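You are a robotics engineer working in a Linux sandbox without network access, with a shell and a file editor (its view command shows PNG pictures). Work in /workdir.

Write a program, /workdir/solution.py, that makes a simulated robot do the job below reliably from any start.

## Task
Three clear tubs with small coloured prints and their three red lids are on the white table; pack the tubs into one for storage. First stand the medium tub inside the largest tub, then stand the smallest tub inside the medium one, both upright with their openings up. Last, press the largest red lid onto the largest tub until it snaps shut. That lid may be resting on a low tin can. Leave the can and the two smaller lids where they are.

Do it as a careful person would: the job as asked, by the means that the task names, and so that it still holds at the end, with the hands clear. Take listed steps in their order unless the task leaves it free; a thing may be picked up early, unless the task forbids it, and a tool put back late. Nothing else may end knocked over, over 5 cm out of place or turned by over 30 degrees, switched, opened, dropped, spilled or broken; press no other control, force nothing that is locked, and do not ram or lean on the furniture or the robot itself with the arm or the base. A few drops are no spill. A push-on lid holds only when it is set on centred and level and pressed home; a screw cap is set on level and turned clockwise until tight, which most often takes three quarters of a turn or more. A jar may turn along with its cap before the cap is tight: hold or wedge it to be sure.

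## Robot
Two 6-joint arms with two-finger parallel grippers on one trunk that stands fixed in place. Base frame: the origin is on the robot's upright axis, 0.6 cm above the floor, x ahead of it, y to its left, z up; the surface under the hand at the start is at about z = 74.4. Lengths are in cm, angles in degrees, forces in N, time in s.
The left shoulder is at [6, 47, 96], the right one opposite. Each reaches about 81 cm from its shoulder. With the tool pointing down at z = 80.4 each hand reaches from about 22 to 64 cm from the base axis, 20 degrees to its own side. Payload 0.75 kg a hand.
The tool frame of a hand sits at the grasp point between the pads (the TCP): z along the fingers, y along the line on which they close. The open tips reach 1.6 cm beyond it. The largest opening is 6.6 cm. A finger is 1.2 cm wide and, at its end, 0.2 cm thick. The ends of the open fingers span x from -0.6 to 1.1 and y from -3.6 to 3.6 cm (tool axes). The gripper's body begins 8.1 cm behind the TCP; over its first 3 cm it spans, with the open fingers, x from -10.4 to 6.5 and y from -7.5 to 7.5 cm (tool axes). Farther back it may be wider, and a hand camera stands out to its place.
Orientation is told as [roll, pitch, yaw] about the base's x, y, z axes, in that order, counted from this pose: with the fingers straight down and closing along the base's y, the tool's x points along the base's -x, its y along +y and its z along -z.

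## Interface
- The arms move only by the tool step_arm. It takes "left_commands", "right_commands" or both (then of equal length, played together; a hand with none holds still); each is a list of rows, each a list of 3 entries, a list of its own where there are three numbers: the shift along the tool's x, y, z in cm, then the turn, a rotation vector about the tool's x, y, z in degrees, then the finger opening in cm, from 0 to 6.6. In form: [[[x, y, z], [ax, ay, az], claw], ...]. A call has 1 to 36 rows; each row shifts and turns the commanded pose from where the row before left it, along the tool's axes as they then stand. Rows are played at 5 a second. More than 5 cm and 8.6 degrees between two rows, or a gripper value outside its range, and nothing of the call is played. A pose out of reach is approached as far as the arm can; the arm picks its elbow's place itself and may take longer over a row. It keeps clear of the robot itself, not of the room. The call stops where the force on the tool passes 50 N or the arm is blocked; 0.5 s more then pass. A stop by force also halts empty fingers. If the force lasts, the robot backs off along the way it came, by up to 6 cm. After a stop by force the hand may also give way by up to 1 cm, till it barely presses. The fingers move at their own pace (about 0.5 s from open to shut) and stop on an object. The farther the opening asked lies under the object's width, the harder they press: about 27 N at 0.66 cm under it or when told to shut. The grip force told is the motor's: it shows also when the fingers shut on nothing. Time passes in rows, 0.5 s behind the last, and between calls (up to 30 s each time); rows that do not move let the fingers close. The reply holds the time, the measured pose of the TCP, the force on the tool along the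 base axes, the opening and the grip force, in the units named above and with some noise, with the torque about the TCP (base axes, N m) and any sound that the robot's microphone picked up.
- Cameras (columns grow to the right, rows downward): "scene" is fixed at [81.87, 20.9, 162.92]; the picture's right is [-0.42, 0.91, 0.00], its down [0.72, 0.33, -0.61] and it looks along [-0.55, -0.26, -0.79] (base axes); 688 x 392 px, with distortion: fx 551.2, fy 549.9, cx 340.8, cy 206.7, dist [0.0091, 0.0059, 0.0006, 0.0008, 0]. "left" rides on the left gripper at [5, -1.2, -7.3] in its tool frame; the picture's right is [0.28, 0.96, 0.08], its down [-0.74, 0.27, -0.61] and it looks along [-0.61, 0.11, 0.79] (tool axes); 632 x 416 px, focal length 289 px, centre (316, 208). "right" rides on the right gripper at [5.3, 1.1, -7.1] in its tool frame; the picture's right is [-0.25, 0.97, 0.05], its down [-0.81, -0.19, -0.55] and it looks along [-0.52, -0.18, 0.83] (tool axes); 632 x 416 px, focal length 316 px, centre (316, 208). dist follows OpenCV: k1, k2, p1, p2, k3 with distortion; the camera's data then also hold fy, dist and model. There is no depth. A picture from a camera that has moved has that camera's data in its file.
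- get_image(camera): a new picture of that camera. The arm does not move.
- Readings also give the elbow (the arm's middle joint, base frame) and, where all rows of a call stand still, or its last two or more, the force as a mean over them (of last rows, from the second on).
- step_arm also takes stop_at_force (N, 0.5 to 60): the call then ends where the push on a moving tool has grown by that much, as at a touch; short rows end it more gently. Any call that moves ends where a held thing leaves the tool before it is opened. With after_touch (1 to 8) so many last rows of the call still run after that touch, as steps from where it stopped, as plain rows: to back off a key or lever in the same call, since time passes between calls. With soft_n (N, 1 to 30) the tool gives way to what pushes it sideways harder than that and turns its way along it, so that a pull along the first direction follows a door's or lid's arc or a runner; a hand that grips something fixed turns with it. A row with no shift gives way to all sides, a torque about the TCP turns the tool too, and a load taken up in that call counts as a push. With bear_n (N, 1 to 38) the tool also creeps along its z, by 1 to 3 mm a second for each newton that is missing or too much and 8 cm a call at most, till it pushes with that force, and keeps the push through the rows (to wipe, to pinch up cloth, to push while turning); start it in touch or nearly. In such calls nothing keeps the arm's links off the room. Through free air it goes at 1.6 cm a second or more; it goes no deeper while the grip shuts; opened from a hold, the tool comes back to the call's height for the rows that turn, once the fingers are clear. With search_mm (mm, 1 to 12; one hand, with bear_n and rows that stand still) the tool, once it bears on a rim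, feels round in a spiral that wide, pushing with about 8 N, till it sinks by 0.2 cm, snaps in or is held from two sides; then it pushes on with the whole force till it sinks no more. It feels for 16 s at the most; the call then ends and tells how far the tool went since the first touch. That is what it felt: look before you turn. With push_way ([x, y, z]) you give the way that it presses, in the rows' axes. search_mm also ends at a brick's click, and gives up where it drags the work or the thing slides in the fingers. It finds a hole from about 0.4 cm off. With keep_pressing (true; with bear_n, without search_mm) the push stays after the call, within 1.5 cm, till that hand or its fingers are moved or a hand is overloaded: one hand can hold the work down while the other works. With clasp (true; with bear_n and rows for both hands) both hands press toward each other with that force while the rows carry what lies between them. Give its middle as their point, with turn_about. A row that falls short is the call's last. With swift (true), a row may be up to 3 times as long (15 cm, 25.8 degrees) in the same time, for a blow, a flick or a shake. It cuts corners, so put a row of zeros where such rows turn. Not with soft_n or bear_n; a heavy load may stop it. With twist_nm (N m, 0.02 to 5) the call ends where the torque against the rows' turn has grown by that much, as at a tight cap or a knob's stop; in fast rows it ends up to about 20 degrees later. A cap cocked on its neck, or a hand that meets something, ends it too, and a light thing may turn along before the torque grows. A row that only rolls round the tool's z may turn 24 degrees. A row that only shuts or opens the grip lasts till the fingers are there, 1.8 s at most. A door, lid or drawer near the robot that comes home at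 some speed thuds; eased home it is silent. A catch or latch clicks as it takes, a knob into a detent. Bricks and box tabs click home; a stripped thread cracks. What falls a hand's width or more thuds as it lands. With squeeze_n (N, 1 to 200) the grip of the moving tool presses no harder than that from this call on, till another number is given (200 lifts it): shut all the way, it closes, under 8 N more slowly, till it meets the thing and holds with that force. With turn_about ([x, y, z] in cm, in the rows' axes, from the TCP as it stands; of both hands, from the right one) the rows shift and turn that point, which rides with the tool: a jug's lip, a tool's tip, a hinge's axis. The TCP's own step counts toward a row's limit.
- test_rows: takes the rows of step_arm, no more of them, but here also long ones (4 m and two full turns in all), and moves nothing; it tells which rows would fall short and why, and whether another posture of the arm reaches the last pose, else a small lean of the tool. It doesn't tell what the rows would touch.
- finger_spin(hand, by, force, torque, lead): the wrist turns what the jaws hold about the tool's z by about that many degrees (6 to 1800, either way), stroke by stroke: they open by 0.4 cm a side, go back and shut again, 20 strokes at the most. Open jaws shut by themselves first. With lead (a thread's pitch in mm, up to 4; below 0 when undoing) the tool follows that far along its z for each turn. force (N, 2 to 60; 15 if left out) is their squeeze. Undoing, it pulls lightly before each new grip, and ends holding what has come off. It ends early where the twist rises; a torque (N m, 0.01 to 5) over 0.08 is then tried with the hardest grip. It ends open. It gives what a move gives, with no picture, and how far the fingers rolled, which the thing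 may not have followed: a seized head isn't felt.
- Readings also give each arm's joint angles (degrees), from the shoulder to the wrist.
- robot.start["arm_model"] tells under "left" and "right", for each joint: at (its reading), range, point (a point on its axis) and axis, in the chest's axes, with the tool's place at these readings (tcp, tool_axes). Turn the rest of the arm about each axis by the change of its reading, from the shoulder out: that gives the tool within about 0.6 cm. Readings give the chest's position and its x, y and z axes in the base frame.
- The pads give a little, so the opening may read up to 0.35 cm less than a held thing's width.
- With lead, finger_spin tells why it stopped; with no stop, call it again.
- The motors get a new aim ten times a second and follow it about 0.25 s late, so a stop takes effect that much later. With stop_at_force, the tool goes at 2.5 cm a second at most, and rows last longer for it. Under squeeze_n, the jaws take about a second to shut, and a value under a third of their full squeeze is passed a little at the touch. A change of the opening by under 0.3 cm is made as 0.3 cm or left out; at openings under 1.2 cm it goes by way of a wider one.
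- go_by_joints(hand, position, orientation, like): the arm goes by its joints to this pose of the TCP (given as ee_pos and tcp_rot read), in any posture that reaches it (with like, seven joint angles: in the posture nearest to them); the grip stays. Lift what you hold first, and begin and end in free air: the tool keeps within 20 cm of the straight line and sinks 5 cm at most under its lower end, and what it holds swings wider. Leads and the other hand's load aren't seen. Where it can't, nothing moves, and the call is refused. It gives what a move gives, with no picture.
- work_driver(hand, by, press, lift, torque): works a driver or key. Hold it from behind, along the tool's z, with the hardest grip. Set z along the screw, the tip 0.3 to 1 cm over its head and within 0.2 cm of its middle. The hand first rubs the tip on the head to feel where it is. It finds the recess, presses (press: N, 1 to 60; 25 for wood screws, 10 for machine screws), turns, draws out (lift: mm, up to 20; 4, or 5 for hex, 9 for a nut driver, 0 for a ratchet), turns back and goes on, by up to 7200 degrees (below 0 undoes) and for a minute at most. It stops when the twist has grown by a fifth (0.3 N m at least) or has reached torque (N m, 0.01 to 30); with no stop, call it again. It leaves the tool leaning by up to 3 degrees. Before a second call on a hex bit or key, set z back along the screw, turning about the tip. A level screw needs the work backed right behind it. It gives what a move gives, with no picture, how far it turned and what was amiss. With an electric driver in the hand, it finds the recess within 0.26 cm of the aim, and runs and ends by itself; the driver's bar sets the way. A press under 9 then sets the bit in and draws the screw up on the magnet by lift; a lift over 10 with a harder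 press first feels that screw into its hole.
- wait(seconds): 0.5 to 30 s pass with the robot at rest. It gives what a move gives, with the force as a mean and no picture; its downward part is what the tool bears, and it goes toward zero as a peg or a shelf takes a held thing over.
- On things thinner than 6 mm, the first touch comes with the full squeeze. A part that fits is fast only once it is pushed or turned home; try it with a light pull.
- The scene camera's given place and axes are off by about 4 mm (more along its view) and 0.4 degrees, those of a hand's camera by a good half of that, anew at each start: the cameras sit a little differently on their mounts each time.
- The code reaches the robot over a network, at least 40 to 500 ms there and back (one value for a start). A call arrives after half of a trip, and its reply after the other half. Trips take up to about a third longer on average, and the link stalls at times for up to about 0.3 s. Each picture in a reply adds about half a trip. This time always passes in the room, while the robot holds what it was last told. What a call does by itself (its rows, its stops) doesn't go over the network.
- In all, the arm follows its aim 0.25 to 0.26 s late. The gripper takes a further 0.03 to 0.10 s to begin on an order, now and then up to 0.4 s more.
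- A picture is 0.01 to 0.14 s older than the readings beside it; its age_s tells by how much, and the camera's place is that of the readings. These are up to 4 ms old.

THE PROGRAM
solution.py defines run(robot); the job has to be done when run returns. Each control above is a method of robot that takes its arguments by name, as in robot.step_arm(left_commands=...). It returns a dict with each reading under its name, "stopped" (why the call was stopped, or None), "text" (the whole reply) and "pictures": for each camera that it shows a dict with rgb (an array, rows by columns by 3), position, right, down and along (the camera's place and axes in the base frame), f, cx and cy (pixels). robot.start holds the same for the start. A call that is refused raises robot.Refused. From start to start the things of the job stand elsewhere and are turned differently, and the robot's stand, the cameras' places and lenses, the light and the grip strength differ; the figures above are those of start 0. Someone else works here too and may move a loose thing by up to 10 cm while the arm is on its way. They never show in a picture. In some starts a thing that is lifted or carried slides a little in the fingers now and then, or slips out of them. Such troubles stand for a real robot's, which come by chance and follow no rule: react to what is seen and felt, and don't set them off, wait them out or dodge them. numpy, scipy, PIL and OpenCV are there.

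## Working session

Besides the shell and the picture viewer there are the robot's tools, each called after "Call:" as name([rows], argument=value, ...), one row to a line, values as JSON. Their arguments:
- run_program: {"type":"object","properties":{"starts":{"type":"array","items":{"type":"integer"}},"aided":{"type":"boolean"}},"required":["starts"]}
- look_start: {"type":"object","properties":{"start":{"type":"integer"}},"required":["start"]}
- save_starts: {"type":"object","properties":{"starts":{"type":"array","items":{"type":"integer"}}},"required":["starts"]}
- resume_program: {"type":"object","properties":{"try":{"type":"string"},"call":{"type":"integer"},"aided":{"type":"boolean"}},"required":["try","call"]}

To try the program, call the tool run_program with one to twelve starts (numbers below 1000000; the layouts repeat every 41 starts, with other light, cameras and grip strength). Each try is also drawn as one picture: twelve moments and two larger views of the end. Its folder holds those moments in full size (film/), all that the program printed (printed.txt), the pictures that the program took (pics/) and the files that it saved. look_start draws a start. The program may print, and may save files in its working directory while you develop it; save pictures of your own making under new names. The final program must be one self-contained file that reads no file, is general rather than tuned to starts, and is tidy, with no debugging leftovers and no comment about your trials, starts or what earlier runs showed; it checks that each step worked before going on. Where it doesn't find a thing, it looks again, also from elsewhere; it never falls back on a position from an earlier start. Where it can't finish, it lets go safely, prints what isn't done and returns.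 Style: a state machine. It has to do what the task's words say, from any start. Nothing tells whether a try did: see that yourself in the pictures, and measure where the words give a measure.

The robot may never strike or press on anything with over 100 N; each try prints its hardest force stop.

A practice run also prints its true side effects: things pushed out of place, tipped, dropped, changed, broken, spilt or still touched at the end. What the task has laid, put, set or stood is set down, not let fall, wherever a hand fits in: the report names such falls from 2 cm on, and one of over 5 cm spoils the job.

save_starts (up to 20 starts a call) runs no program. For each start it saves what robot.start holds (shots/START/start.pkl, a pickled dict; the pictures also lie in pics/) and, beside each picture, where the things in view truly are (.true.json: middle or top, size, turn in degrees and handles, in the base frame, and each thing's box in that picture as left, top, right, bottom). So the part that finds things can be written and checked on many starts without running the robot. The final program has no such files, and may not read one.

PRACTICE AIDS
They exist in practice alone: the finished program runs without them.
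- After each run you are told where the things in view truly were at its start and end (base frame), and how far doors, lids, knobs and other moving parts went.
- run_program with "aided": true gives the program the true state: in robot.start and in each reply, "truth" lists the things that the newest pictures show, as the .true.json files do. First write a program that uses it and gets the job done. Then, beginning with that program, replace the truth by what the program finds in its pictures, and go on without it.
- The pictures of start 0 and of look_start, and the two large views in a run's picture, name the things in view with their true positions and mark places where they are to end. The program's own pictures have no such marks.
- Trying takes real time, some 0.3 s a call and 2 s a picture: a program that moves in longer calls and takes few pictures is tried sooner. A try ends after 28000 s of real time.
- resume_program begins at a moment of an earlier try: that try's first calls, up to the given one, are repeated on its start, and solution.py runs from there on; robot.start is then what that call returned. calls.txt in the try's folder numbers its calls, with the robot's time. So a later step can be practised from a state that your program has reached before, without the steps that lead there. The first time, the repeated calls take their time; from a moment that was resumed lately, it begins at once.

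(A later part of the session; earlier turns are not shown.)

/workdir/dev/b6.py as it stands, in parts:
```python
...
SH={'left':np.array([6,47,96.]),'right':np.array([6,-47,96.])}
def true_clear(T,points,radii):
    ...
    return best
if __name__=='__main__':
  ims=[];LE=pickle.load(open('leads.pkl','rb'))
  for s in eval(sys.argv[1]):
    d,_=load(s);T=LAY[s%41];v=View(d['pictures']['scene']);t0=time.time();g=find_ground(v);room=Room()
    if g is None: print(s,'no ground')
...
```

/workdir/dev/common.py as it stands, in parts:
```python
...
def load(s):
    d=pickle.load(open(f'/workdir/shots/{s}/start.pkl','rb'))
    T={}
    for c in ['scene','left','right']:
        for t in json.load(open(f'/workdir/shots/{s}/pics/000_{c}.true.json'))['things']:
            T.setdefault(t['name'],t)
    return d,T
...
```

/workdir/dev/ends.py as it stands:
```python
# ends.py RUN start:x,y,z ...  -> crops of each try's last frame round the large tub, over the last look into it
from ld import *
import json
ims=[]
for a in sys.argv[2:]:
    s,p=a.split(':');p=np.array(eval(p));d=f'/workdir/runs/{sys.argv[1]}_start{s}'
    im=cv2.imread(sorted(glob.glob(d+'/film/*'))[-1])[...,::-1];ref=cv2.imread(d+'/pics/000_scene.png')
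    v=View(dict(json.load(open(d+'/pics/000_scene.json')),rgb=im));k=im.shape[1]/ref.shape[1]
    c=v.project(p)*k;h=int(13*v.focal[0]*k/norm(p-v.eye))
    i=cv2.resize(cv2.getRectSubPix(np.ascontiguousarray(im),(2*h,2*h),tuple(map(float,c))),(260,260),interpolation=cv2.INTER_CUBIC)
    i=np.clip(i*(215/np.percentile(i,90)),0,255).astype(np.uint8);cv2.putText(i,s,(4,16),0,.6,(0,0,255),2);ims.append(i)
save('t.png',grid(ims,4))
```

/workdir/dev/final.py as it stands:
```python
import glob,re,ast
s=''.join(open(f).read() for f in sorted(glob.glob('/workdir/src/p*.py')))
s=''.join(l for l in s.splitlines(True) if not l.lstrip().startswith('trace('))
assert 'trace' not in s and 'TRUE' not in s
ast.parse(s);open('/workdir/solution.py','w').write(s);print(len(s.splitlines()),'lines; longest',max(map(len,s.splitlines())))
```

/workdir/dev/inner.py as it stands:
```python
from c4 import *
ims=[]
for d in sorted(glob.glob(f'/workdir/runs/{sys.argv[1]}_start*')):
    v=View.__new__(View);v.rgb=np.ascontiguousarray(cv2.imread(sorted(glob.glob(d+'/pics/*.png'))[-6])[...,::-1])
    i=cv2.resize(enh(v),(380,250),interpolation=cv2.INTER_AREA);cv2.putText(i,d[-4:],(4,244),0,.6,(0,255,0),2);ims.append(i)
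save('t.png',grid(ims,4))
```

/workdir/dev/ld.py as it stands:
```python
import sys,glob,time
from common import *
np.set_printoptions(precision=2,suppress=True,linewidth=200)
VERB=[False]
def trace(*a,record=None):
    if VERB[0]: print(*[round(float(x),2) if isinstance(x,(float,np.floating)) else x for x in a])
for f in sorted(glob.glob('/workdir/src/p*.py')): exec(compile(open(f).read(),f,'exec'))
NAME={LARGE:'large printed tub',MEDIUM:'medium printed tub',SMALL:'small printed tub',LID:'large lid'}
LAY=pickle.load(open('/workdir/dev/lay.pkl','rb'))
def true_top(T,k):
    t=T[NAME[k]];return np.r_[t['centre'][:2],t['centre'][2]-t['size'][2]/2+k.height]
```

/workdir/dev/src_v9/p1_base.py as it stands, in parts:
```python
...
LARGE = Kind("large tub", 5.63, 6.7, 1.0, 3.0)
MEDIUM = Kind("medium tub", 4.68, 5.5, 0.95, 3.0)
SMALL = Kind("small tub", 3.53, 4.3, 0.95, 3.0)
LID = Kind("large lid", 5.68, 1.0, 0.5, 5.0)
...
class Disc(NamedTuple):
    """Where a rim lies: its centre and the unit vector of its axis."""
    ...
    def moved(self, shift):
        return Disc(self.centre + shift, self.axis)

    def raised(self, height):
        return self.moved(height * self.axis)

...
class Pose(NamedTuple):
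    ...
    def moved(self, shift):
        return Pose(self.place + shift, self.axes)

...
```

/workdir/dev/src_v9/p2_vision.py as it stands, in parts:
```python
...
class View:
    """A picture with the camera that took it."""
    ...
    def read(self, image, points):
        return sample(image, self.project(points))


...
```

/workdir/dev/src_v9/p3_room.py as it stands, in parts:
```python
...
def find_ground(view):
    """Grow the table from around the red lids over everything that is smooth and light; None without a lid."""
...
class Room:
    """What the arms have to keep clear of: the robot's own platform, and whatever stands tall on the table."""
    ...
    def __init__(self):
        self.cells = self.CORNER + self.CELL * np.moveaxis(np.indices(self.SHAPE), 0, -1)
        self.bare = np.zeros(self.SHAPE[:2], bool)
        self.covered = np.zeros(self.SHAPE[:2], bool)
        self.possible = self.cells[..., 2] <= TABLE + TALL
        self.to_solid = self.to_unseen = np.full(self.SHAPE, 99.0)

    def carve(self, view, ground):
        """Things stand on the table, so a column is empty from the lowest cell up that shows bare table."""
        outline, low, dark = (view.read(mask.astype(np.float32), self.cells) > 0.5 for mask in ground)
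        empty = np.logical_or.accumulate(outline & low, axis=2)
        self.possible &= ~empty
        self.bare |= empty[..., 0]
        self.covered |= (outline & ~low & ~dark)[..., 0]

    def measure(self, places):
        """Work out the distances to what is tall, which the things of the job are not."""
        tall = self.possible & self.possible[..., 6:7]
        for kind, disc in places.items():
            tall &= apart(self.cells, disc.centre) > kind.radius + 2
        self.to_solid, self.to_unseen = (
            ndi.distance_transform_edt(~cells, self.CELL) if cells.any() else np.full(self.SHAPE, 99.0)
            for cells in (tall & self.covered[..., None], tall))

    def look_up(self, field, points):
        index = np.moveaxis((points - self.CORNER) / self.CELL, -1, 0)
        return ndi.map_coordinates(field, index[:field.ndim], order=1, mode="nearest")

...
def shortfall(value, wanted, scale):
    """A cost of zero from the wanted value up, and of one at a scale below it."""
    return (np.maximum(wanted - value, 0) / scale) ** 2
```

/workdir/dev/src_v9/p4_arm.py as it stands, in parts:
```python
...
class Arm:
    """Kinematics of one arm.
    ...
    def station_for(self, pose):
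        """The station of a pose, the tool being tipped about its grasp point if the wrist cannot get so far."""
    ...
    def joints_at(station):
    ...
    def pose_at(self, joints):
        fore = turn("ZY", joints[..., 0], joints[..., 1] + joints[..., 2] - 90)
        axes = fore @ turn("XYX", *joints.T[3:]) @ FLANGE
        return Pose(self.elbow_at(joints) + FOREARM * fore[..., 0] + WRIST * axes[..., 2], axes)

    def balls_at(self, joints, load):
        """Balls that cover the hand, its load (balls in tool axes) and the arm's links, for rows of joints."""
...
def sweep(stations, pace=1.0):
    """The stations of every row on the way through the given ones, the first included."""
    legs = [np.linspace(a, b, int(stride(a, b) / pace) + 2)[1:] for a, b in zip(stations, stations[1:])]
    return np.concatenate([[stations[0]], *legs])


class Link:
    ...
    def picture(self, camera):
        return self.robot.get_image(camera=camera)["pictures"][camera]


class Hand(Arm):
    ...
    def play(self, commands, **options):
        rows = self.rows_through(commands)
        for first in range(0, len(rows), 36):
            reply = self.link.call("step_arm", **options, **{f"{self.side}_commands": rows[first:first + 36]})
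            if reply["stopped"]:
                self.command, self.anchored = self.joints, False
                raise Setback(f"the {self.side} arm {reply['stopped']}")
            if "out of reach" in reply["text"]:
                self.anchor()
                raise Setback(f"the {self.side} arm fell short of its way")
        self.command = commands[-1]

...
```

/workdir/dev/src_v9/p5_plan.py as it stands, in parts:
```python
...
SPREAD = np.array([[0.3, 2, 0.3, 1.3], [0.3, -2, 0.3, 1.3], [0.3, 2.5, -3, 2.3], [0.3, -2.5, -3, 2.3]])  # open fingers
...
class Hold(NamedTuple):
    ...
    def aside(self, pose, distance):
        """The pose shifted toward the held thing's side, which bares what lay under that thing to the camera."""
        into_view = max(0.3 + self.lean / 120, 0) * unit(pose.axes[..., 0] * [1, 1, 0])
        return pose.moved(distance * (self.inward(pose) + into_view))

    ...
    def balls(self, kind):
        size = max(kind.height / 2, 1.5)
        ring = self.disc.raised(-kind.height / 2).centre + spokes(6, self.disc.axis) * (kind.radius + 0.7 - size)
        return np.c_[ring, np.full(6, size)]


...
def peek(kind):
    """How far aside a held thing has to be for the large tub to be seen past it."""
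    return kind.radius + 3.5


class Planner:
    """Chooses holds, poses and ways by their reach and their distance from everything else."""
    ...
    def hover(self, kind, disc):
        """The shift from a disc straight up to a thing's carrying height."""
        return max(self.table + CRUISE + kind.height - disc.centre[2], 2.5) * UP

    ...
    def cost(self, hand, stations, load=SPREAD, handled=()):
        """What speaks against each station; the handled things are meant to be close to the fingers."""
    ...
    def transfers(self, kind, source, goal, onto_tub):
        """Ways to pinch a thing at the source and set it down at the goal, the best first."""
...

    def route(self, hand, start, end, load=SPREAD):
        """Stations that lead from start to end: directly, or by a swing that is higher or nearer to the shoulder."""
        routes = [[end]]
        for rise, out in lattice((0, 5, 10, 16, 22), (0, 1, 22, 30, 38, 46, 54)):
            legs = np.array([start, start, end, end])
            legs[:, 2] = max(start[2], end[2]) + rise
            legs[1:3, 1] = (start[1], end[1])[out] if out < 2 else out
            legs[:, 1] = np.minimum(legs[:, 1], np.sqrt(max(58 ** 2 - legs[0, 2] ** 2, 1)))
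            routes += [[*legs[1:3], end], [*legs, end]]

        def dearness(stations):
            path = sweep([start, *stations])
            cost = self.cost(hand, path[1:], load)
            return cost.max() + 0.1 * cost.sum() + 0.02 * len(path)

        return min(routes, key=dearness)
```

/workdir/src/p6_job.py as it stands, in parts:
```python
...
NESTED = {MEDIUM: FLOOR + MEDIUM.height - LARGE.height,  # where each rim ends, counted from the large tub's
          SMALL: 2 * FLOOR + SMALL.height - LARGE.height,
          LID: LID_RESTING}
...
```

```bash
cd /workdir; python3 - <<'E'
def sub(f,*pairs):
    s=open(f).read()
    for a,b in pairs:
        assert s.count(a)==1,a;s=s.replace(a,b)
    open(f,'w').write(s)
import glob
sub(glob.glob('src/p3*.py')[0],
('''        self.to_solid = self.to_unseen = np.full(self.SHAPE, 99.0)
''','''        self.to_solid = self.to_unseen = np.full(self.SHAPE, 99.0)
        self.to_edge = np.zeros(self.SHAPE[:2])
'''),
('''        """Work out the distances to what is tall, which the things of the job are not."""
''','''        """Work out the distances to the table's edge and to what is tall, which the things of the job are not."""
        self.to_edge = ndi.distance_transform_edt(ndi.binary_fill_holes(self.bare | self.covered), self.CELL)
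'''))
sub('src/p5_plan.py',
('''    def route(self, hand,''','''    def exposure(self, hand, stations, load):
        """What speaks against carrying a load through each station: it belongs low over the table, and not for long."""
        pose = hand.pose_at(hand.joints_at(stations))
        centres = pose.place + pose.axes @ load[:, :3].mean(0)
        return (0.3 + shortfall(self.room.look_up(self.room.to_edge, centres), 11, 9)
                + shortfall(self.table - centres[:, 2], -13, 14))

    def route(self, hand,'''),
('''            cost = self.cost(hand, path[1:], load)
''','''            cost = self.cost(hand, path[1:], load)
            if load is not SPREAD:
                cost += self.exposure(hand, path[1:], load)
'''))
E
cd dev; cat > rt.py <<'E'
from b6 import *
from multiprocessing import Pool
def one(s):
    d,_=load(s);T=LAY[s%41];v=View(d['pictures']['scene']);g=find_ground(v);room=Room();out=[]
    if g: room.carve(v,g)
    hands=[Arm(SH[h]) for h in SH]
    for h,n in zip(hands,SH): h.side=n;h.share_in_view=lambda *a:1.0
    if any(NAME[k] not in T for k in NAME): return out
    places={k:Disc(true_top(T,k)) for k in NAME};P=Planner(hands,room,places);P.table=places[LARGE].centre[2]-LARGE.height;room.measure(places)
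    for k in (MEDIUM,SMALL,LID):
        goal=places[LARGE].raised(NESTED[k]);src=places[k];o=P.transfers(k,src,goal,True)
        lift=P.lift(k,src);del places[k]
        if not o or o[0].cost>6: continue
        o=o[0];H=o.hold;h=H.hand;L=H.balls(k)
        try: a=h.station_for(H.pose(src,o.pick_yaw).moved(lift));b=h.station_for(H.aside(H.pose(places[LARGE],o.place_yaw).moved(P.hover(k,places[LARGE])),peek(k)))
        except Setback: continue
        r=[]
        for new in (0,1):
            P.exposure=(lambda *x:Planner.exposure(P,*x)) if new else (lambda *x:0)
            path=sweep([a,*P.route(h,a,b,L)]);J=h.joints_at(path);p=h.pose_at(J);c=p.place+p.axes@L[:,:3].mean(0)
            r+=[len(path),c[:,0].min()-min(c[0,0],c[-1,0]),c[:,0].min(),c[:,2].max()-P.table,min(30,true_clear(T,*h.balls_at(J,L))[0]),P.cost(h,path[1:],L).max()]
        out.append([s,(MEDIUM,SMALL,LID).index(k)]+r)
    return out
if __name__=='__main__':
    R=np.array(sum(Pool(6).map(one,range(82)),[]));np.set_printoptions(precision=1)
    for n,A in (('old',R[:,2:8]),('new',R[:,8:])): print(n,len(A),'rows',A[:,0].mean().round(1),'swing-in>5',(A[:,1]<-5).sum(),'of them x<26',((A[:,1]<-3)&(A[:,2]<26)).sum(),'high>18',(A[:,3]>18).sum(),'clear',np.sort(A[:,4])[:8],'cost',np.sort(A[:,5])[-5:])
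    print(R[(R[:,12]<R[:,6]-.5)&(R[:,12]<5)|(R[:,9]<-3)&(R[:,10]<26)][:14])
E
OMP_NUM_THREADS=1 timeout 560 python3 rt.py 2>&1 | tail -20
```

```text
old 225 rows 12.4 swing-in>5 12 of them x<26 0 high>18 9 clear [-1.1  1.6  3.6  4.1  4.4  4.5  4.6  5.2] cost [1.4 1.4 2.1 2.2 6.6]
new 225 rows 12.1 swing-in>5 11 of them x<26 0 high>18 0 clear [-1.1  1.2  1.6  1.8  2.5  3.6  4.1  4.6] cost [1.4 1.6 2.1 2.2 6.6]
[[ 5.   0.  34.  -1.2 15.1 28.3  6.8  0.1 39.   0.  16.3 17.3  1.8  1.3]
 [46.   0.  34.  -1.  15.3 28.3  6.9  0.  38.   0.  16.3 12.3  1.2  1.2]
 [46.   2.  24.  -4.5 47.5 15.   4.4  0.1 22.  -6.1 45.9 10.   2.5  0.3]]
```

```bash
cd /workdir/dev; cat > rt2.py <<'E'
from b6 import *
import json
D='/workdir/runs/056_start3004/pics/';T=LAY[3004%41];room=Room()
def V(n): return View(dict(json.load(open(D+n+'.json')),rgb=np.ascontiguousarray(cv2.imread(D+n+'.png')[...,::-1])))
S=sorted(glob.glob(D+'0*_scene.png'))
for f in S: v=V(f.split('/')[-1][:-4]);room.carve(v,find_ground(v))
hands=[Arm(SH[h]) for h in SH]
for h,n in zip(hands,SH): h.side=n;h.share_in_view=lambda *a:1.0
h=hands[0];v0=V('000_left')
for a,b in (('113_left','098_left'),('153_left','141_left')):
    print(a,'cam right',np.round(json.load(open(D+a+'.json'))['right'],2),'->',np.round(json.load(open(D+b+'.json'))['right'],2))
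for src in (Disc(true_top(T,LID)),Disc(np.array([34,25,true_top(T,LARGE)[2]-5.7]))):
    places={LARGE:Disc(true_top(T,LARGE)),LID:src};P=Planner(hands[:1],room,places);P.table=places[LARGE].centre[2]-LARGE.height;room.measure(places)
    O=P.transfers(LID,src,places[LARGE].raised(.8),True);lift=P.lift(LID,src);del places[LID]
    for o in O[:2]:
      H=o.hold;L=H.balls(LID);a=h.station_for(H.pose(src,o.pick_yaw).moved(lift));b=h.station_for(H.aside(H.pose(places[LARGE],o.place_yaw).moved(P.hover(LID,places[LARGE])),peek(LID)))
      P.exposure=lambda *x:0
      R=P.route(h,a,b,L);path=sweep([a,*R]);p=h.pose_at(h.joints_at(path));c=p.place+p.axes@L[:,:3].mean(0)
      print(round(o.cost,1),'legs',len(R),'rows',len(path),'roll',a[5].round(),b[5].round(),'centres',np.round(c[::max(1,len(c)//5)]).astype(int).tolist(),'edge',room.look_up(room.to_edge,c).min().round(1))
E
python3 rt2.py 2>&1 | tail -8; awk 'NR>=100 && NR<=112 || NR>=138 && NR<=150' ../runs/056_start3004/calls.txt | tr '\n' ';' | sed 's/step_arm/m/g; s/get_image/P/g'; echo; sed -n '/    def follow/,/    def glide/p' ../src/p4_arm.py | grep -v trace | head -14
```

```text
113_left cam right [ 0.34 -0.94  0.05] -> [-0.86 -0.5   0.04]
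153_left cam right [0.49 0.85 0.2 ] -> [-0.86 -0.5   0.03]
1.6 legs 1 rows 6 roll -23.0 -12.0 centres [[57, 12, 84], [56, 10, 84], [54, 9, 84], [53, 8, 84], [51, 7, 84], [49, 6, 84]] edge 2.4
2.1 legs 1 rows 7 roll -24.0 -59.0 centres [[57, 12, 84], [57, 10, 84], [56, 8, 84], [56, 6, 84], [55, 4, 84], [54, 2, 84], [53, 1, 84]] edge 2.4
2.0 legs 5 rows 41 roll 37.0 164.0 centres [[34, 25, 84], [34, 25, 104], [29, 16, 106], [29, 4, 106], [33, -4, 104], [35, -6, 84]] edge 1.8
2.1 legs 3 rows 31 roll 130.0 -12.0 centres [[34, 25, 84], [42, 19, 89], [47, 19, 89], [50, 15, 89], [51, 8, 89], [49, 6, 84]] edge 1.4
100 165.2 s P;101 167.7 s m;102 167.8 s P;103 169.1 s m;104 169.1 s P;105 171.1 s m;106 171.2 s P;107 177.3 s m;108 177.3 s P;109 178.6 s test_rows;110 184.3 s m;111 184.4 s P;112 186.6 s m;138 244.4 s m;139 249.7 s m;140 249.8 s P;141 254.2 s m;142 254.2 s P;143 257.1 s m;144 260.5 s m;145 260.7 s P;146 264.8 s m;147 268.0 s m;148 268.1 s P;149 272.4 s m;150 272.5 s P;
    def follow(self, stations, pace=1.0, touching=False):
        """Move through stations. Unless the hand may be touching something, the lags are learned anew."""
        path = self.joints_at(sweep([self.station, *stations], pace))
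        if joint_margin(path[-1]) < -5:
            raise Setback(f"a pose is beyond the {self.side} arm")
        way = np.clip(np.diff(path, axis=0) / 0.05, -1, 1)
        lead = (self.sag + way * self.friction) * self.lag_scale(path[1:])
        self.play([*(path[1:] + lead), path[-1] + lead[-1]])
        if self.anchored and not touching:
            miss = np.clip(path[-1] - self.joints, -0.8, 0.8) * (abs(way[-1]) == 1)
            self.sag += 0.14 * miss
            self.friction += 0.04 * miss * way[-1]

    def glide(self, pose, pace=0.6, touching=False):
```

```bash
cd /workdir; cp dev/src_v9/p3*.py dev/src_v9/p5_plan.py src/; python3 - <<'E'
f='src/p5_plan.py';s=open(f).read()
def sub(a,b):
    global s
    assert s.count(a)==1,a;s=s.replace(a,b)
sub('''    def route(self, hand,''','''    def exposure(self, hand, stations, load):
        """A cost for carrying a load high over the table, kept below that of passing close to anything tall."""
        pose = hand.pose_at(hand.joints_at(stations))
        height = (pose.place + pose.axes @ load[:, :3].mean(0))[:, 2] - self.table
        return np.clip((height - 13) / 20, 0, 0.6)

    def route(self, hand,''')
sub('''            cost = self.cost(hand, path[1:], load)
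''','''            cost = self.cost(hand, path[1:], load)
            if load is not SPREAD:
                cost += self.exposure(hand, path[1:], load)
''')
open(f,'w').write(s)
E
cd dev; sed -i "s/P.exposure=lambda \*x:0/pass/; s/,'edge',room.look_up(room.to_edge,c).min().round(1))/)/" rt2.py; python3 rt2.py | tail -2; sed -i 's/print(R\[(R\[:,12\].*/print(R[(R[:,5]>18)|(R[:,12]<R[:,6]-.5)\&(R[:,12]<6)][:,[0,1,2,5,6,7,8,11,12,13]][:14]);print(LAY[5]["washing-up liquid"]["size"])/' rt.py; OMP_NUM_THREADS=1 timeout 560 python3 rt.py 2>&1 | tail -20
```

```text
2.0 legs 3 rows 25 roll 37.0 164.0 centres [[34, 25, 84], [39, 19, 84], [35, 10, 84], [34, 2, 84], [35, -4, 84]]
2.1 legs 3 rows 29 roll 130.0 -12.0 centres [[34, 25, 84], [42, 18, 84], [45, 19, 84], [49, 17, 84], [51, 13, 84], [51, 7, 84]]
old 225 rows 12.4 swing-in>5 12 of them x<26 0 high>18 9 clear [-1.1  1.6  3.6  4.1  4.4  4.5  4.6  5.2] cost [1.4 1.4 2.1 2.2 6.6]
new 225 rows 12.2 swing-in>5 10 of them x<26 0 high>18 1 clear [-1.1  1.2  1.6  3.6  4.1  4.4  4.5  4.6] cost [1.4 1.4 2.1 2.2 6.6]
[[ 5.   0.  34.  28.3  6.8  0.1 34.  28.3  6.8  0.1]
 [ 5.   2.  27.  20.   3.6  0.4 20.  10.   3.6  0.4]
 [17.   2.  23.  20.   4.6  0.5 20.  15.   4.6  0.5]
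 [22.   2.  23.  20.  30.   2.2 16.  10.  30.   2.2]
 [39.   0.  25.  22.3  7.9  0.2 18.  12.3  7.6  0.4]
 [39.   2.  23.  20.  29.3  0.4 20.  15.  29.3  0.6]
 [46.   0.  34.  28.3  6.9  0.  38.  12.3  1.2  1.2]
 [56.   2.  33.  32.   7.6  0.2 17.  10.   6.6  0.4]
 [74.   2.  26.  26.  14.4  0.1 17.  10.  14.4  0.8]]
[7.2, 7.2, 14.7]
```

```bash
cd /workdir; python3 - <<'E'
f='src/p5_plan.py';s=open(f).read()
def sub(a,b):
    global s
    assert s.count(a)==1,a;s=s.replace(a,b)
sub('''        height = (pose.place + pose.axes @ load[:, :3].mean(0))[:, 2] - self.table
        return np.clip((height - 13) / 20, 0, 0.6)
''','''        height = (pose.place + pose.axes @ load[:, :3].mean(0))[:, 2].max() - self.table
        return 0 if load is SPREAD else np.clip((height - 13) / 14, 0, 1.2)
''')
sub('''            if load is not SPREAD:
                cost += self.exposure(hand, path[1:], load)
            return cost.max() + 0.1 * cost.sum() + 0.02 * len(path)
''','''            return cost.max() + 0.1 * cost.sum() + 0.02 * len(path) + self.exposure(hand, path, load)
''')
open(f,'w').write(s)
E
cd dev; python3 rt2.py | tail -2; OMP_NUM_THREADS=1 timeout 560 python3 rt.py 2>&1 | tail -20
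```

```text
2.0 legs 3 rows 25 roll 37.0 164.0 centres [[34, 25, 84], [39, 19, 84], [35, 10, 84], [34, 2, 84], [35, -4, 84]]
2.1 legs 3 rows 31 roll 130.0 -12.0 centres [[34, 25, 84], [42, 19, 89], [47, 19, 89], [50, 15, 89], [51, 8, 89], [49, 6, 84]]
old 225 rows 12.4 swing-in>5 12 of them x<26 0 high>18 9 clear [-1.1  1.6  3.6  4.1  4.4  4.5  4.6  5.2] cost [1.4 1.4 2.1 2.2 6.6]
new 225 rows 12.2 swing-in>5 10 of them x<26 0 high>18 3 clear [-1.1  1.6  3.6  4.1  4.4  4.5  4.6  5.2] cost [1.4 1.4 2.1 2.2 6.6]
[[ 5.   0.  34.  28.3  6.8  0.1 34.  28.3  6.8  0.1]
 [ 5.   2.  27.  20.   3.6  0.4 20.  10.   3.6  0.4]
 [17.   2.  23.  20.   4.6  0.5 20.  15.   4.6  0.5]
 [22.   2.  23.  20.  30.   2.2 16.  10.  30.   2.2]
 [39.   0.  25.  22.3  7.9  0.2 18.  12.3  7.6  0.4]
 [39.   2.  23.  20.  29.3  0.4 20.  15.  29.3  0.6]
 [46.   0.  34.  28.3  6.9  0.  34.  28.3  6.9  0. ]
 [56.   2.  33.  32.   7.6  0.2 17.  10.   6.6  0.4]
 [74.   2.  26.  26.  14.4  0.1 26.  26.  14.4  0.1]]
[7.2, 7.2, 14.7]
```

```bash
cd /workdir; mkdir -p dev/src_v10; cp src/*.py dev/src_v10/; python3 dev/final.py; python3 -c "import solution"; cp solution.py dev/final_v10.py; diff dev/final_v9.py solution.py
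```

```text
1559 lines; longest 120
1068a1069,1074
>     def exposure(self, hand, stations, load):
>         """A cost for carrying a load high over the table, kept below that of passing close to anything tall."""
>         pose = hand.pose_at(hand.joints_at(stations))
>         height = (pose.place + pose.axes @ load[:, :3].mean(0))[:, 2].max() - self.table
>         return 0 if load is SPREAD else np.clip((height - 13) / 14, 0, 1.2)
> 
1082c1088
<             return cost.max() + 0.1 * cost.sum() + 0.02 * len(path)
---
>             return cost.max() + 0.1 * cost.sum() + 0.02 * len(path) + self.exposure(hand, path, load)
```

Call:
run_program(starts=[3004,3012,3014,3016,3018,3020,3022,3024,3026,3028,3030,3032])

```text
start 3004: the program ran to its end; ended at 257 s after 149 calls; force stops 0; side effects: none; picture: runs/057_start3004/film.png
truly, at the start (base frame, cm): medium printed tub middle [49.1, -20.8, 77.1], turned 135.0 degrees; tub large top [43.4, -2.3, 74.6], turned -101.0 degrees; small printed tub middle [29.2, -18.4, 76.5], turned 155.0 degrees; tub medium top [49.1, -20.8, 74.6], turned 135.0 degrees; large printed tub middle [43.4, -2.3, 77.7], turned -101.0 degrees; large lid middle [57.1, 11.6, 78.3], turned -128.0 degrees; washing-up liquid pump middle [60.7, -42.1, 92.2], slid to -0.0 (shut 0.0, open 1.3); can of tuna middle [57.1, 11.6, 76.2], turned -128.0 degrees; small lid middle [60.8, -11.7, 74.8], turned -39.0 degrees; medium lid middle [61.6, -27.8, 74.8], turned -98.0 degrees; washing-up liquid middle [61.5, -41.1, 81.7], turned -40.0 degrees; kitchen roll middle [72.2, -17.1, 85.8], turned -74.0 degrees
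truly, at the end (base frame, cm): medium printed tub middle [43.8, -2.5, 77.4], turned 152.0 degrees; tub large top [43.5, -2.1, 74.6], turned -100.0 degrees; small printed tub middle [44.3, -2.1, 77.1], turned 52.0 degrees; tub medium top [43.8, -2.5, 74.9], turned 152.0 degrees; large printed tub middle [43.5, -2.1, 77.7], turned -100.0 degrees; washing-up liquid pump middle [60.7, -42.1, 92.2], slid to -0.0 (shut 0.0, open 1.3); porridge oats box middle [53.4, -62.7, 85.9], turned -101.0 degrees; washing-up liquid middle [61.5, -41.1, 81.7], turned -40.0 degrees
truly, parts that move: washing-up liquid pump slides from 0 (shut) to 13 (open) mm: -0 at the start, -0 to -0 on the way, -0 at the end; kitchen scale tare button slides from 0 (shut) to 2 (open) mm: -0 at the start, -0 to -0 on the way, -0 at the end
grasp: the left arm stopped in row 5 (left hand): the held thing left the tool; the commanded pose is now the measured one
The tubs are nested and the lid is snapped on.

start 3012: the program ran to its end; ended at 216 s after 122 calls; force stops 0; side effects: none; picture: runs/057_start3012/film.png
truly, at the start (base frame, cm): medium printed tub middle [50.5, -16.0, 78.4], turned -81.0 degrees; tub large top [56.5, 2.1, 75.9], turned -155.0 degrees; small printed tub middle [40.1, -14.7, 77.8], turned -82.0 degrees; tub medium top [50.5, -16.0, 75.9], turned -81.0 degrees; large printed tub middle [56.5, 2.1, 79.0], turned -155.0 degrees; large lid middle [58.3, 16.8, 79.5], turned -89.0 degrees; can of tuna middle [58.3, 16.8, 77.5], turned -89.0 degrees
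truly, at the end (base frame, cm): large printed tub middle [56.2, 2.5, 79.0], turned -155.0 degrees
truly, parts that move: kitchen scale tare button slides from 0 (shut) to 2 (open) mm: -0 at the start, -0 to -0 on the way, -0 at the end
The tubs are nested and the lid is snapped on.

start 3014: the program ran to its end; ended at 306 s after 179 calls; force stops 0; side effects: none; picture: runs/057_start3014/film.png
truly, at the start (base frame, cm): medium printed tub middle [43.4, -23.5, 77.6], turned 126.0 degrees; tub large top [46.0, 5.2, 75.1], turned -52.0 degrees; small printed tub middle [30.8, -9.8, 77.0], turned -82.0 degrees; tub medium top [43.4, -23.5, 75.1], turned 126.0 degrees; large printed tub middle [46.0, 5.2, 78.2], turned -52.0 degrees; large lid middle [49.0, 29.1, 78.7], turned -140.0 degrees; medium lid middle [58.9, -19.3, 75.3], turned -119.0 degrees; small lid middle [60.8, -0.4, 75.3], turned -38.0 degrees; kitchen roll middle [64.6, -35.9, 86.3], turned 161.0 degrees
truly, at the end (base frame, cm): medium printed tub middle [45.4, 5.0, 77.9], turned 107.0 degrees; large printed tub middle [44.9, 5.2, 78.2], turned -53.0 degrees; porridge oats box middle [53.0, -54.9, 86.4], turned -14.0 degrees; can of tuna middle [49.0, 29.1, 76.7], turned -140.0 degrees; kitchen roll middle [64.6, -35.9, 86.3], turned 161.0 degrees
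truly, parts that move: kitchen scale tare button slides from 0 (shut) to 2 (open) mm: -0 at the start, -0 to -0 on the way, -0 at the end
lay_lid: the left arm stopped in row 7 (left hand): the held thing left the tool; the commanded pose is now the measured one
approach: the large lid lies otherwise than planned for
put_down: the left arm stopped in row 8 (left hand): the held thing left the tool; the commanded pose is now the measured one
approach: the large lid lies otherwise than planned for
The tubs are nested and the lid is snapped on.

start 3016: the program ran to its end; ended at 230 s after 141 calls; force stops 0; side effects: none; picture: runs/057_start3016/film.png
truly, at the start (base frame, cm): medium printed tub middle [45.7, -23.2, 77.3], turned -8.0 degrees; tub large top [50.0, -2.6, 74.8], turned 97.0 degrees; small printed tub middle [28.1, -4.0, 76.7], turned -91.0 degrees; tub medium top [45.7, -23.2, 74.8], turned -8.0 degrees; large printed tub middle [50.0, -2.6, 77.9], turned 97.0 degrees; large lid middle [56.2, 16.1, 78.5], turned -84.0 degrees; can of tuna middle [56.2, 16.1, 76.4], turned -84.0 degrees; kitchen scale tare button middle [38.0, 48.8, 76.4], slid to -0.0 (shut 0.0, open 0.2)
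truly, at the end (base frame, cm): medium printed tub middle [49.7, -2.6, 77.6], turned 2.0 degrees; large printed tub middle [49.7, -2.5, 77.9], turned 97.0 degrees; porridge oats box middle [54.4, -60.8, 86.0], turned -62.0 degrees
truly, parts that move: kitchen scale tare button slides from 0 (shut) to 2 (open) mm: -0 at the start, -0 to -0 on the way, -0 at the end
approach: the medium tub is not seen where it was
The tubs are nested and the lid is snapped on.

start 3018: the program ran to its end; ended at 174 s after 115 calls; force stops 0; side effects: none; picture: runs/057_start3018/film.png
truly, at the start (base frame, cm): medium printed tub middle [60.5, -3.3, 77.7], turned 28.0 degrees; tub large top [59.0, 20.7, 75.2], turned 164.0 degrees; small printed tub middle [37.2, -5.6, 77.1], turned -132.0 degrees; tub medium top [60.5, -3.3, 75.2], turned 28.0 degrees; large printed tub middle [59.0, 20.7, 78.3], turned 164.0 degrees; large lid middle [44.8, 31.0, 78.9], turned -91.0 degrees; can of tuna middle [44.8, 31.0, 76.8], turned -91.0 degrees; microwave door middle [57.0, -101.5, 106.0], turned to 0.0 degrees (shut 0.0, open 100.0); funnel middle [65.2, 45.3, 81.1], turned -51.0 degrees
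truly, at the end (base frame, cm): medium printed tub middle [59.5, 21.2, 78.0], turned 81.0 degrees; tub large top [59.2, 21.0, 75.2], turned 165.0 degrees; small printed tub middle [59.3, 21.8, 77.7], turned -100.0 degrees; large printed tub middle [59.2, 21.0, 78.3], turned 165.0 degrees; can of tuna middle [45.0, 31.0, 76.8], turned -91.0 degrees; kitchen scale middle [24.9, 71.4, 75.8], turned -86.0 degrees
truly, parts that move: microwave door turns from 0 (shut) to 100 (open) degrees: 0 at the start, 0 to 0 on the way, 0 at the end
The tubs are nested and the lid is snapped on.

start 3020: the program ran to its end; ended at 154 s after 119 calls; force stops 0; side effects: none; picture: runs/057_start3020/film.png
truly, at the start (base frame, cm): medium printed tub middle [43.8, -9.0, 77.8], turned -146.0 degrees; tub large top [45.1, 10.4, 75.3], turned -63.0 degrees; small printed tub middle [24.1, 3.0, 77.2], turned -14.0 degrees; tub medium top [43.8, -9.0, 75.3], turned -146.0 degrees; large printed tub middle [45.1, 10.4, 78.4], turned -63.0 degrees; large lid middle [42.6, 29.1, 79.0], turned -69.0 degrees; medium lid middle [59.9, -16.5, 75.5], turned -127.0 degrees; small lid middle [60.9, 0.9, 75.5], turned -118.0 degrees; washing-up liquid pump middle [62.0, 34.6, 92.9], slid to -0.0 (shut 0.0, open 1.3); funnel middle [64.2, -31.8, 81.2], turned -72.0 degrees; washing-up liquid middle [61.9, 33.4, 82.3], turned 179.0 degrees
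truly, at the end (base frame, cm): medium printed tub middle [44.9, 9.9, 78.1], turned -97.0 degrees; small printed tub middle [44.9, 9.6, 77.8], turned 14.0 degrees; large printed tub middle [45.0, 10.2, 78.4], turned -63.0 degrees; porridge oats box middle [58.4, -53.5, 86.0], turned -44.0 degrees; kitchen scale middle [29.8, 66.0, 75.9], turned -51.0 degrees; can of tuna middle [42.6, 29.1, 76.9], turned -69.0 degrees
truly, parts that move: washing-up liquid pump slides from 0 (shut) to 13 (open) mm: -0 at the start, -0 to -0 on the way, -0 at the end; kitchen scale tare button slides from 0 (shut) to 2 (open) mm: -0 at the start, -0 to -0 on the way, -0 at the end
The tubs are nested and the lid is snapped on.

start 3022: the program ran to its end; ended at 190 s after 125 calls; force stops 0; side effects: none; picture: runs/057_start3022/film.png
truly, at the start (base frame, cm): medium printed tub middle [60.2, -7.4, 78.5], turned 102.0 degrees; tub large top [60.8, 17.8, 76.0], turned 176.0 degrees; small printed tub middle [34.4, -11.7, 77.9], turned -118.0 degrees; tub medium top [60.2, -7.4, 76.0], turned 102.0 degrees; large printed tub middle [60.8, 17.8, 79.1], turned 176.0 degrees; porridge oats box middle [49.4, -52.1, 87.1], turned -8.0 degrees; large lid middle [40.5, 20.7, 79.7], turned -116.0 degrees; can of tuna middle [40.5, 20.7, 77.6], turned -116.0 degrees; washing-up liquid pump middle [65.8, 43.5, 93.6], slid to -0.0 (shut 0.0, open 1.3); washing-up liquid middle [66.9, 43.1, 83.1], turned -110.0 degrees; microwave door middle [57.3, -103.1, 106.8], turned to 0.0 degrees (shut 0.0, open 100.0)
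truly, at the end (base frame, cm): medium printed tub middle [59.9, 17.9, 78.8], turned 112.0 degrees; tub large top [60.4, 17.9, 76.0], turned 175.0 degrees; small printed tub middle [60.4, 18.4, 78.5], turned -73.0 degrees; tub medium top [59.9, 17.9, 76.3], turned 112.0 degrees; large printed tub middle [60.4, 17.9, 79.1], turned 175.0 degrees; porridge oats box middle [49.4, -52.1, 87.1], turned -8.0 degrees; washing-up liquid pump middle [65.8, 43.5, 93.6], slid to -0.0 (shut 0.0, open 1.3); kitchen scale middle [29.6, 70.5, 76.6], turned -88.0 degrees; can of tuna middle [40.9, 20.6, 77.6], turned -116.0 degrees
truly, parts that move: washing-up liquid pump slides from 0 (shut) to 13 (open) mm: -0 at the start, -0 to -0 on the way, -0 at the end; microwave door turns from 0 (shut) to 100 (open) degrees: 0 at the start, 0 to 0 on the way, 0 at the end
approach: the medium tub is not seen where it was
The tubs are nested and the lid is snapped on.

start 3024: the program ran to its end; ended at 222 s after 140 calls; force stops 0; side effects: none; picture: runs/057_start3024/film.png
truly, at the start (base frame, cm): medium printed tub middle [46.5, -30.7, 78.1], turned 85.0 degrees; tub large top [40.9, 2.1, 75.6], turned 10.0 degrees; small printed tub middle [31.3, -18.0, 77.5], turned 70.0 degrees; tub medium top [46.5, -30.7, 75.6], turned 85.0 degrees; large printed tub middle [40.9, 2.1, 78.7], turned 10.0 degrees; large lid middle [45.2, 30.4, 79.3], turned -141.0 degrees; can of tuna middle [45.2, 30.4, 77.2], turned -141.0 degrees; washing-up liquid pump middle [67.3, 9.3, 93.2], slid to -0.0 (shut 0.0, open 1.3); washing-up liquid middle [66.5, 8.3, 82.7], turned 140.0 degrees; small lid middle [62.2, -8.0, 75.8], turned -118.0 degrees; porridge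 oats box middle [46.1, -49.6, 86.5], turned -7.0 degrees; medium lid middle [64.1, -26.4, 75.8], turned -74.0 degrees
truly, at the end (base frame, cm): medium printed tub middle [40.9, 1.9, 78.4], turned 169.0 degrees; large printed tub middle [40.5, 2.1, 78.7], turned 9.0 degrees; porridge oats box middle [46.1, -49.6, 86.5], turned -7.0 degrees; kitchen scale tare button middle [24.4, 66.8, 77.2], slid to -0.0 (shut 0.0, open 0.2); can of tuna middle [45.2, 30.4, 77.2], turned -141.0 degrees; kitchen scale middle [33.0, 72.4, 76.2], turned -90.0 degrees
truly, parts that move: washing-up liquid pump slides from 0 (shut) to 13 (open) mm: -0 at the start, -0 to -0 on the way, -0 at the end; kitchen scale tare button slides from 0 (shut) to 2 (open) mm: -0 at the start, -0 to -0 on the way, -0 at the end
approach: the medium tub is not seen where it was
The tubs are nested and the lid is snapped on.

start 3026: the program ran to its end; ended at 176 s after 120 calls; force stops 0; side effects: none; picture: runs/057_start3026/film.png
truly, at the start (base frame, cm): medium printed tub middle [44.8, -7.8, 78.4], turned 106.0 degrees; tub large top [44.2, 11.2, 75.9], turned -86.0 degrees; small printed tub middle [28.3, 3.9, 77.8], turned 143.0 degrees; tub medium top [44.8, -7.8, 75.9], turned 106.0 degrees; large printed tub middle [44.2, 11.2, 79.0], turned -86.0 degrees; large lid middle [41.5, 30.9, 79.5], turned -28.0 degrees; small lid middle [61.6, 3.0, 76.1], turned -75.0 degrees; medium lid middle [62.3, -16.1, 76.1], turned -33.0 degrees; kitchen roll middle [68.8, 15.2, 87.1], turned 173.0 degrees
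truly, at the end (base frame, cm): medium printed tub middle [44.4, 11.2, 78.7], turned 156.0 degrees; large printed tub middle [44.0, 11.5, 79.0], turned -85.0 degrees; porridge oats box middle [53.4, -53.1, 85.6], turned -35.0 degrees; kitchen scale tare button middle [23.6, 61.2, 77.5], slid to -0.0 (shut 0.0, open 0.2); kitchen scale middle [33.4, 64.1, 76.5], turned -106.0 degrees; can of tuna middle [41.5, 30.9, 77.5], turned -28.0 degrees
truly, parts that move: kitchen scale tare button slides from 0 (shut) to 2 (open) mm: -0 at the start, -0 to -0 on the way, -0 at the end
The tubs are nested and the lid is snapped on.

start 3028: the program ran to its end; ended at 485 s after 269 calls; force stops 2, the hardest at 50 N; side effects: none; picture: runs/057_start3028/film.png
truly, at the start (base frame, cm): medium printed tub middle [44.8, -33.3, 77.4], turned 127.0 degrees; tub large top [47.2, -1.3, 74.9], turned 9.0 degrees; small printed tub middle [26.9, -4.4, 76.8], turned 113.0 degrees; tub medium top [44.8, -33.3, 74.9], turned 127.0 degrees; large printed tub middle [47.2, -1.3, 78.0], turned 9.0 degrees; large lid middle [51.1, 23.4, 78.5], turned -89.0 degrees; can of tuna middle [51.1, 23.4, 76.5], turned -89.0 degrees; small lid middle [63.8, -13.9, 75.0], turned -137.0 degrees; funnel middle [70.2, 3.7, 80.8], turned -67.0 degrees
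truly, at the end (base frame, cm): medium printed tub middle [47.5, -1.4, 77.7], turned -152.0 degrees; small printed tub middle [47.9, -1.9, 77.4], turned 34.0 degrees; large printed tub middle [47.3, -0.8, 78.0], turned 9.0 degrees; washing-up liquid pump middle [40.9, -58.7, 92.5], slid to -0.0 (shut 0.0, open 1.3); washing-up liquid middle [39.9, -59.2, 81.9], turned 115.0 degrees; porridge oats box middle [55.7, -56.4, 85.9], turned -62.0 degrees; kitchen scale middle [39.3, 59.8, 75.5], turned -70.0 degrees; kitchen roll middle [68.5, -52.9, 86.1], turned -3.0 degrees
truly, parts that move: washing-up liquid pump slides from 0 (shut) to 13 (open) mm: -0 at the start, -0 to -0 on the way, -0 at the end; kitchen scale tare button slides from 0 (shut) to 2 (open) mm: -0 at the start, -0 to -0 on the way, -0 at the end
press: the lid does not snap
press: the lid does not snap
press: the lid does not snap
carry: the right arm stopped in row 6 (right hand): the held thing left the tool; the commanded pose is now the measured one
approach: the large lid lies otherwise than planned for
grasp: the right arm stopped in row 5 (right hand): the held thing left the tool; the commanded pose is now the measured one
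approach: the large lid lies otherwise than planned for
The tubs are nested and the lid is snapped on.

start 3030: the program ran to its end; ended at 218 s after 119 calls; force stops 0; side effects: none; picture: runs/057_start3030/film.png
truly, at the start (base frame, cm): medium printed tub middle [39.9, -28.7, 78.1], turned 10.0 degrees; tub large top [44.2, 4.5, 75.6], turned -128.0 degrees; small printed tub middle [24.4, -3.5, 77.5], turned -4.0 degrees; tub medium top [39.9, -28.7, 75.6], turned 10.0 degrees; large printed tub middle [44.2, 4.5, 78.7], turned -128.0 degrees; large lid middle [49.5, 24.7, 79.3], turned -61.0 degrees; can of tuna middle [49.5, 24.7, 77.2], turned -61.0 degrees; washing-up liquid pump middle [55.1, -42.4, 93.2], slid to -0.0 (shut 0.0, open 1.3); small lid middle [60.7, -9.0, 75.8], turned -104.0 degrees; kitchen roll middle [68.7, 19.6, 86.8], turned 78.0 degrees; washing-up liquid middle [54.4, -41.5, 82.7], turned 36.0 degrees; medium lid middle [60.6, -28.9, 75.8], turned -86.0 degrees
truly, at the end (base frame, cm): medium printed tub middle [44.7, 4.9, 78.4], turned 80.0 degrees; large printed tub middle [44.7, 4.7, 78.7], turned -129.0 degrees; porridge oats box middle [46.8, -54.7, 86.0], turned -75.0 degrees; washing-up liquid pump middle [55.1, -42.4, 93.2], slid to -0.0 (shut 0.0, open 1.3); kitchen scale tare button middle [29.2, 63.7, 77.3], slid to -0.0 (shut 0.0, open 0.2); washing-up liquid middle [54.4, -41.5, 82.7], turned 36.0 degrees; kitchen scale middle [39.1, 66.2, 76.2], turned -108.0 degrees; can of tuna middle [49.5, 24.7, 77.2], turned -61.0 degrees
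truly, parts that move: washing-up liquid pump slides from 0 (shut) to 13 (open) mm: -0 at the start, -0 to -0 on the way, -0 at the end; kitchen scale tare button slides from 0 (shut) to 2 (open) mm: -0 at the start, -0 to -0 on the way, -0 at the end
The tubs are nested and the lid is snapped on.

start 3032: the program ran to its end; ended at 359 s after 182 calls; force stops 0; side effects: none; picture: runs/057_start3032/film.png
truly, at the start (base frame, cm): medium printed tub middle [70.0, -22.0, 78.3], turned 68.0 degrees; tub large top [53.1, -0.5, 75.8], turned 105.0 degrees; small printed tub middle [37.3, -5.8, 77.7], turned 70.0 degrees; tub medium top [70.0, -22.0, 75.8], turned 68.0 degrees; large printed tub middle [53.1, -0.5, 78.9], turned 105.0 degrees; large lid middle [57.3, 28.5, 79.5], turned -65.0 degrees; can of tuna middle [57.3, 28.5, 77.4], turned -65.0 degrees; porridge oats box middle [60.4, -49.9, 86.1], turned -56.0 degrees
truly, at the end (base frame, cm): medium printed tub middle [52.9, -0.6, 78.6], turned 84.0 degrees; tub large top [53.0, -0.6, 75.8], turned 105.0 degrees; small printed tub middle [52.3, -0.3, 78.3], turned 13.0 degrees; tub medium top [52.9, -0.6, 76.1], turned 84.0 degrees; large printed tub middle [53.0, -0.6, 78.9], turned 105.0 degrees; porridge oats box middle [60.4, -49.9, 86.1], turned -56.0 degrees; kitchen scale middle [39.8, 67.0, 76.4], turned -54.0 degrees; can of tuna middle [57.3, 28.5, 77.4], turned -65.0 degrees
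truly, parts that move: kitchen scale tare button slides from 0 (shut) to 2 (open) mm: -0 at the start, -0 to -0 on the way, -0 at the end
scout: the large tub is not seen where it was
approach: the small tub lies otherwise than planned for
approach: the large lid is not seen where it was
approach: the large lid lies otherwise than planned for
The tubs are nested and the lid is snapped on.
```

```bash
cd /workdir/dev; python3 ends.py 057 3004:43.5,-2.1,77.7 3012:56.2,2.5,79.0 3014:44.9,5.2,78.2 3016:49.7,-2.5,77.9 3018:59.2,21.0,78.3 3020:45.0,10.2,78.4 3022:60.4,17.9,79.1 3024:40.5,2.1,78.7 3026:44.0,11.5,79.0 3028:47.3,-0.8,78.0 3030:44.7,4.7,78.7 3032:53.0,-0.6,78.9 | head; cp t.png ends057.png; python3 inner.py 057 | head; cp t.png inner057.png; cmp ../solution.py ../runs/057_start3032/solution.py && echo "final file = tried file"
```

```text
final file = tried file
```

View /workdir/dev/ends057.png

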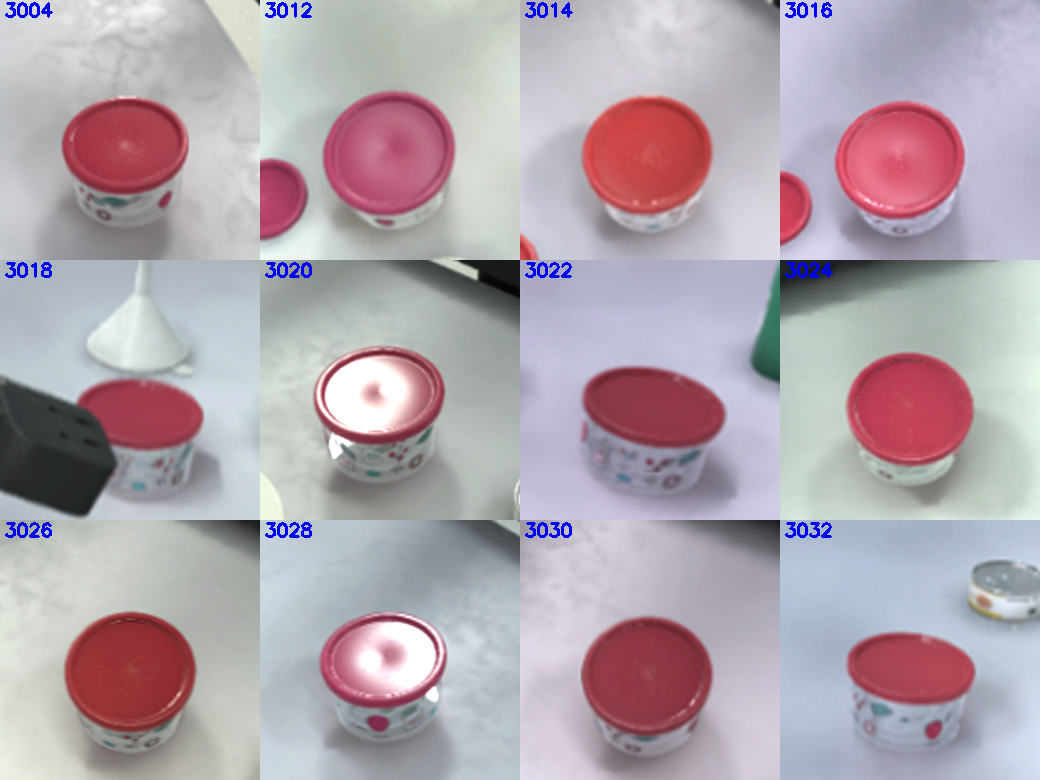

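View /workdir/dev/inner057.png

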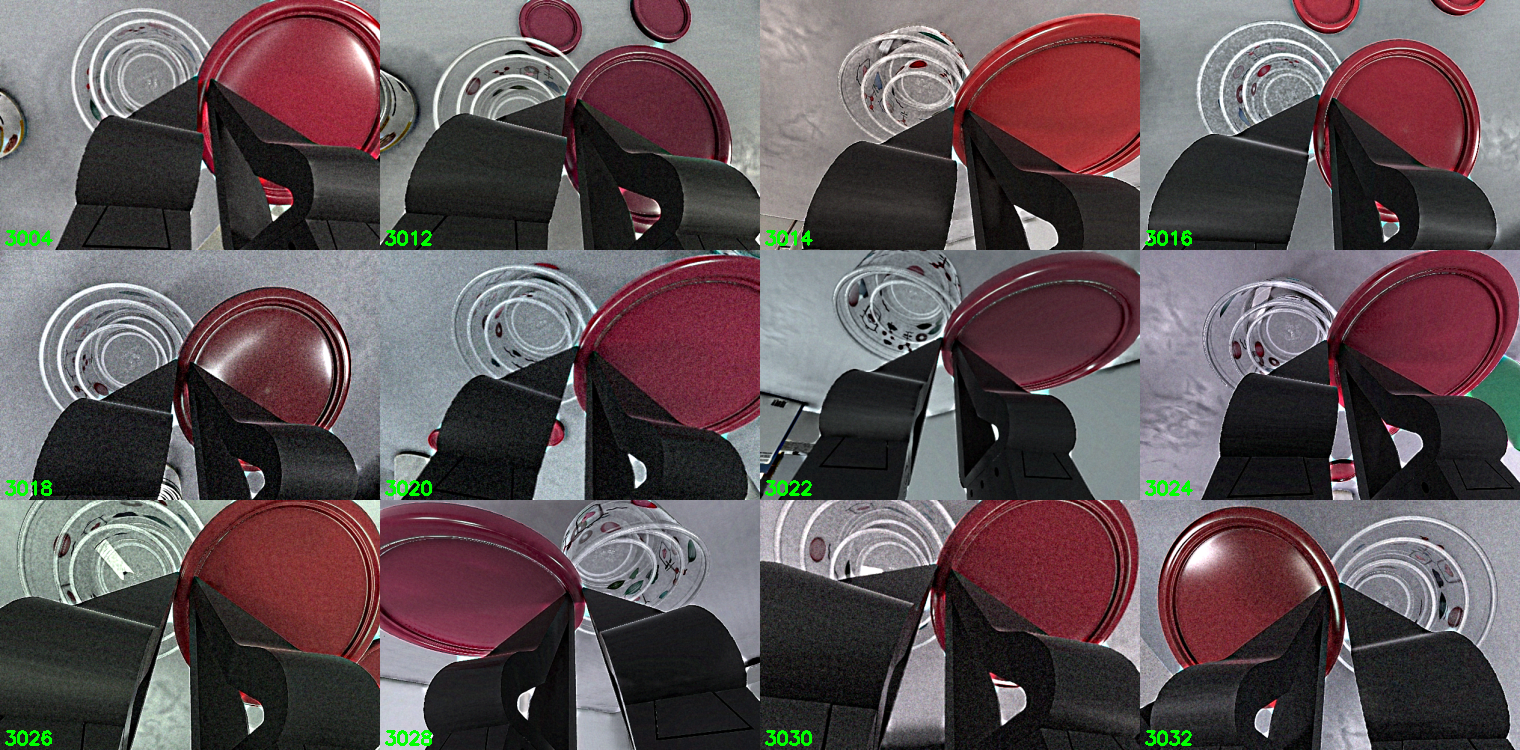

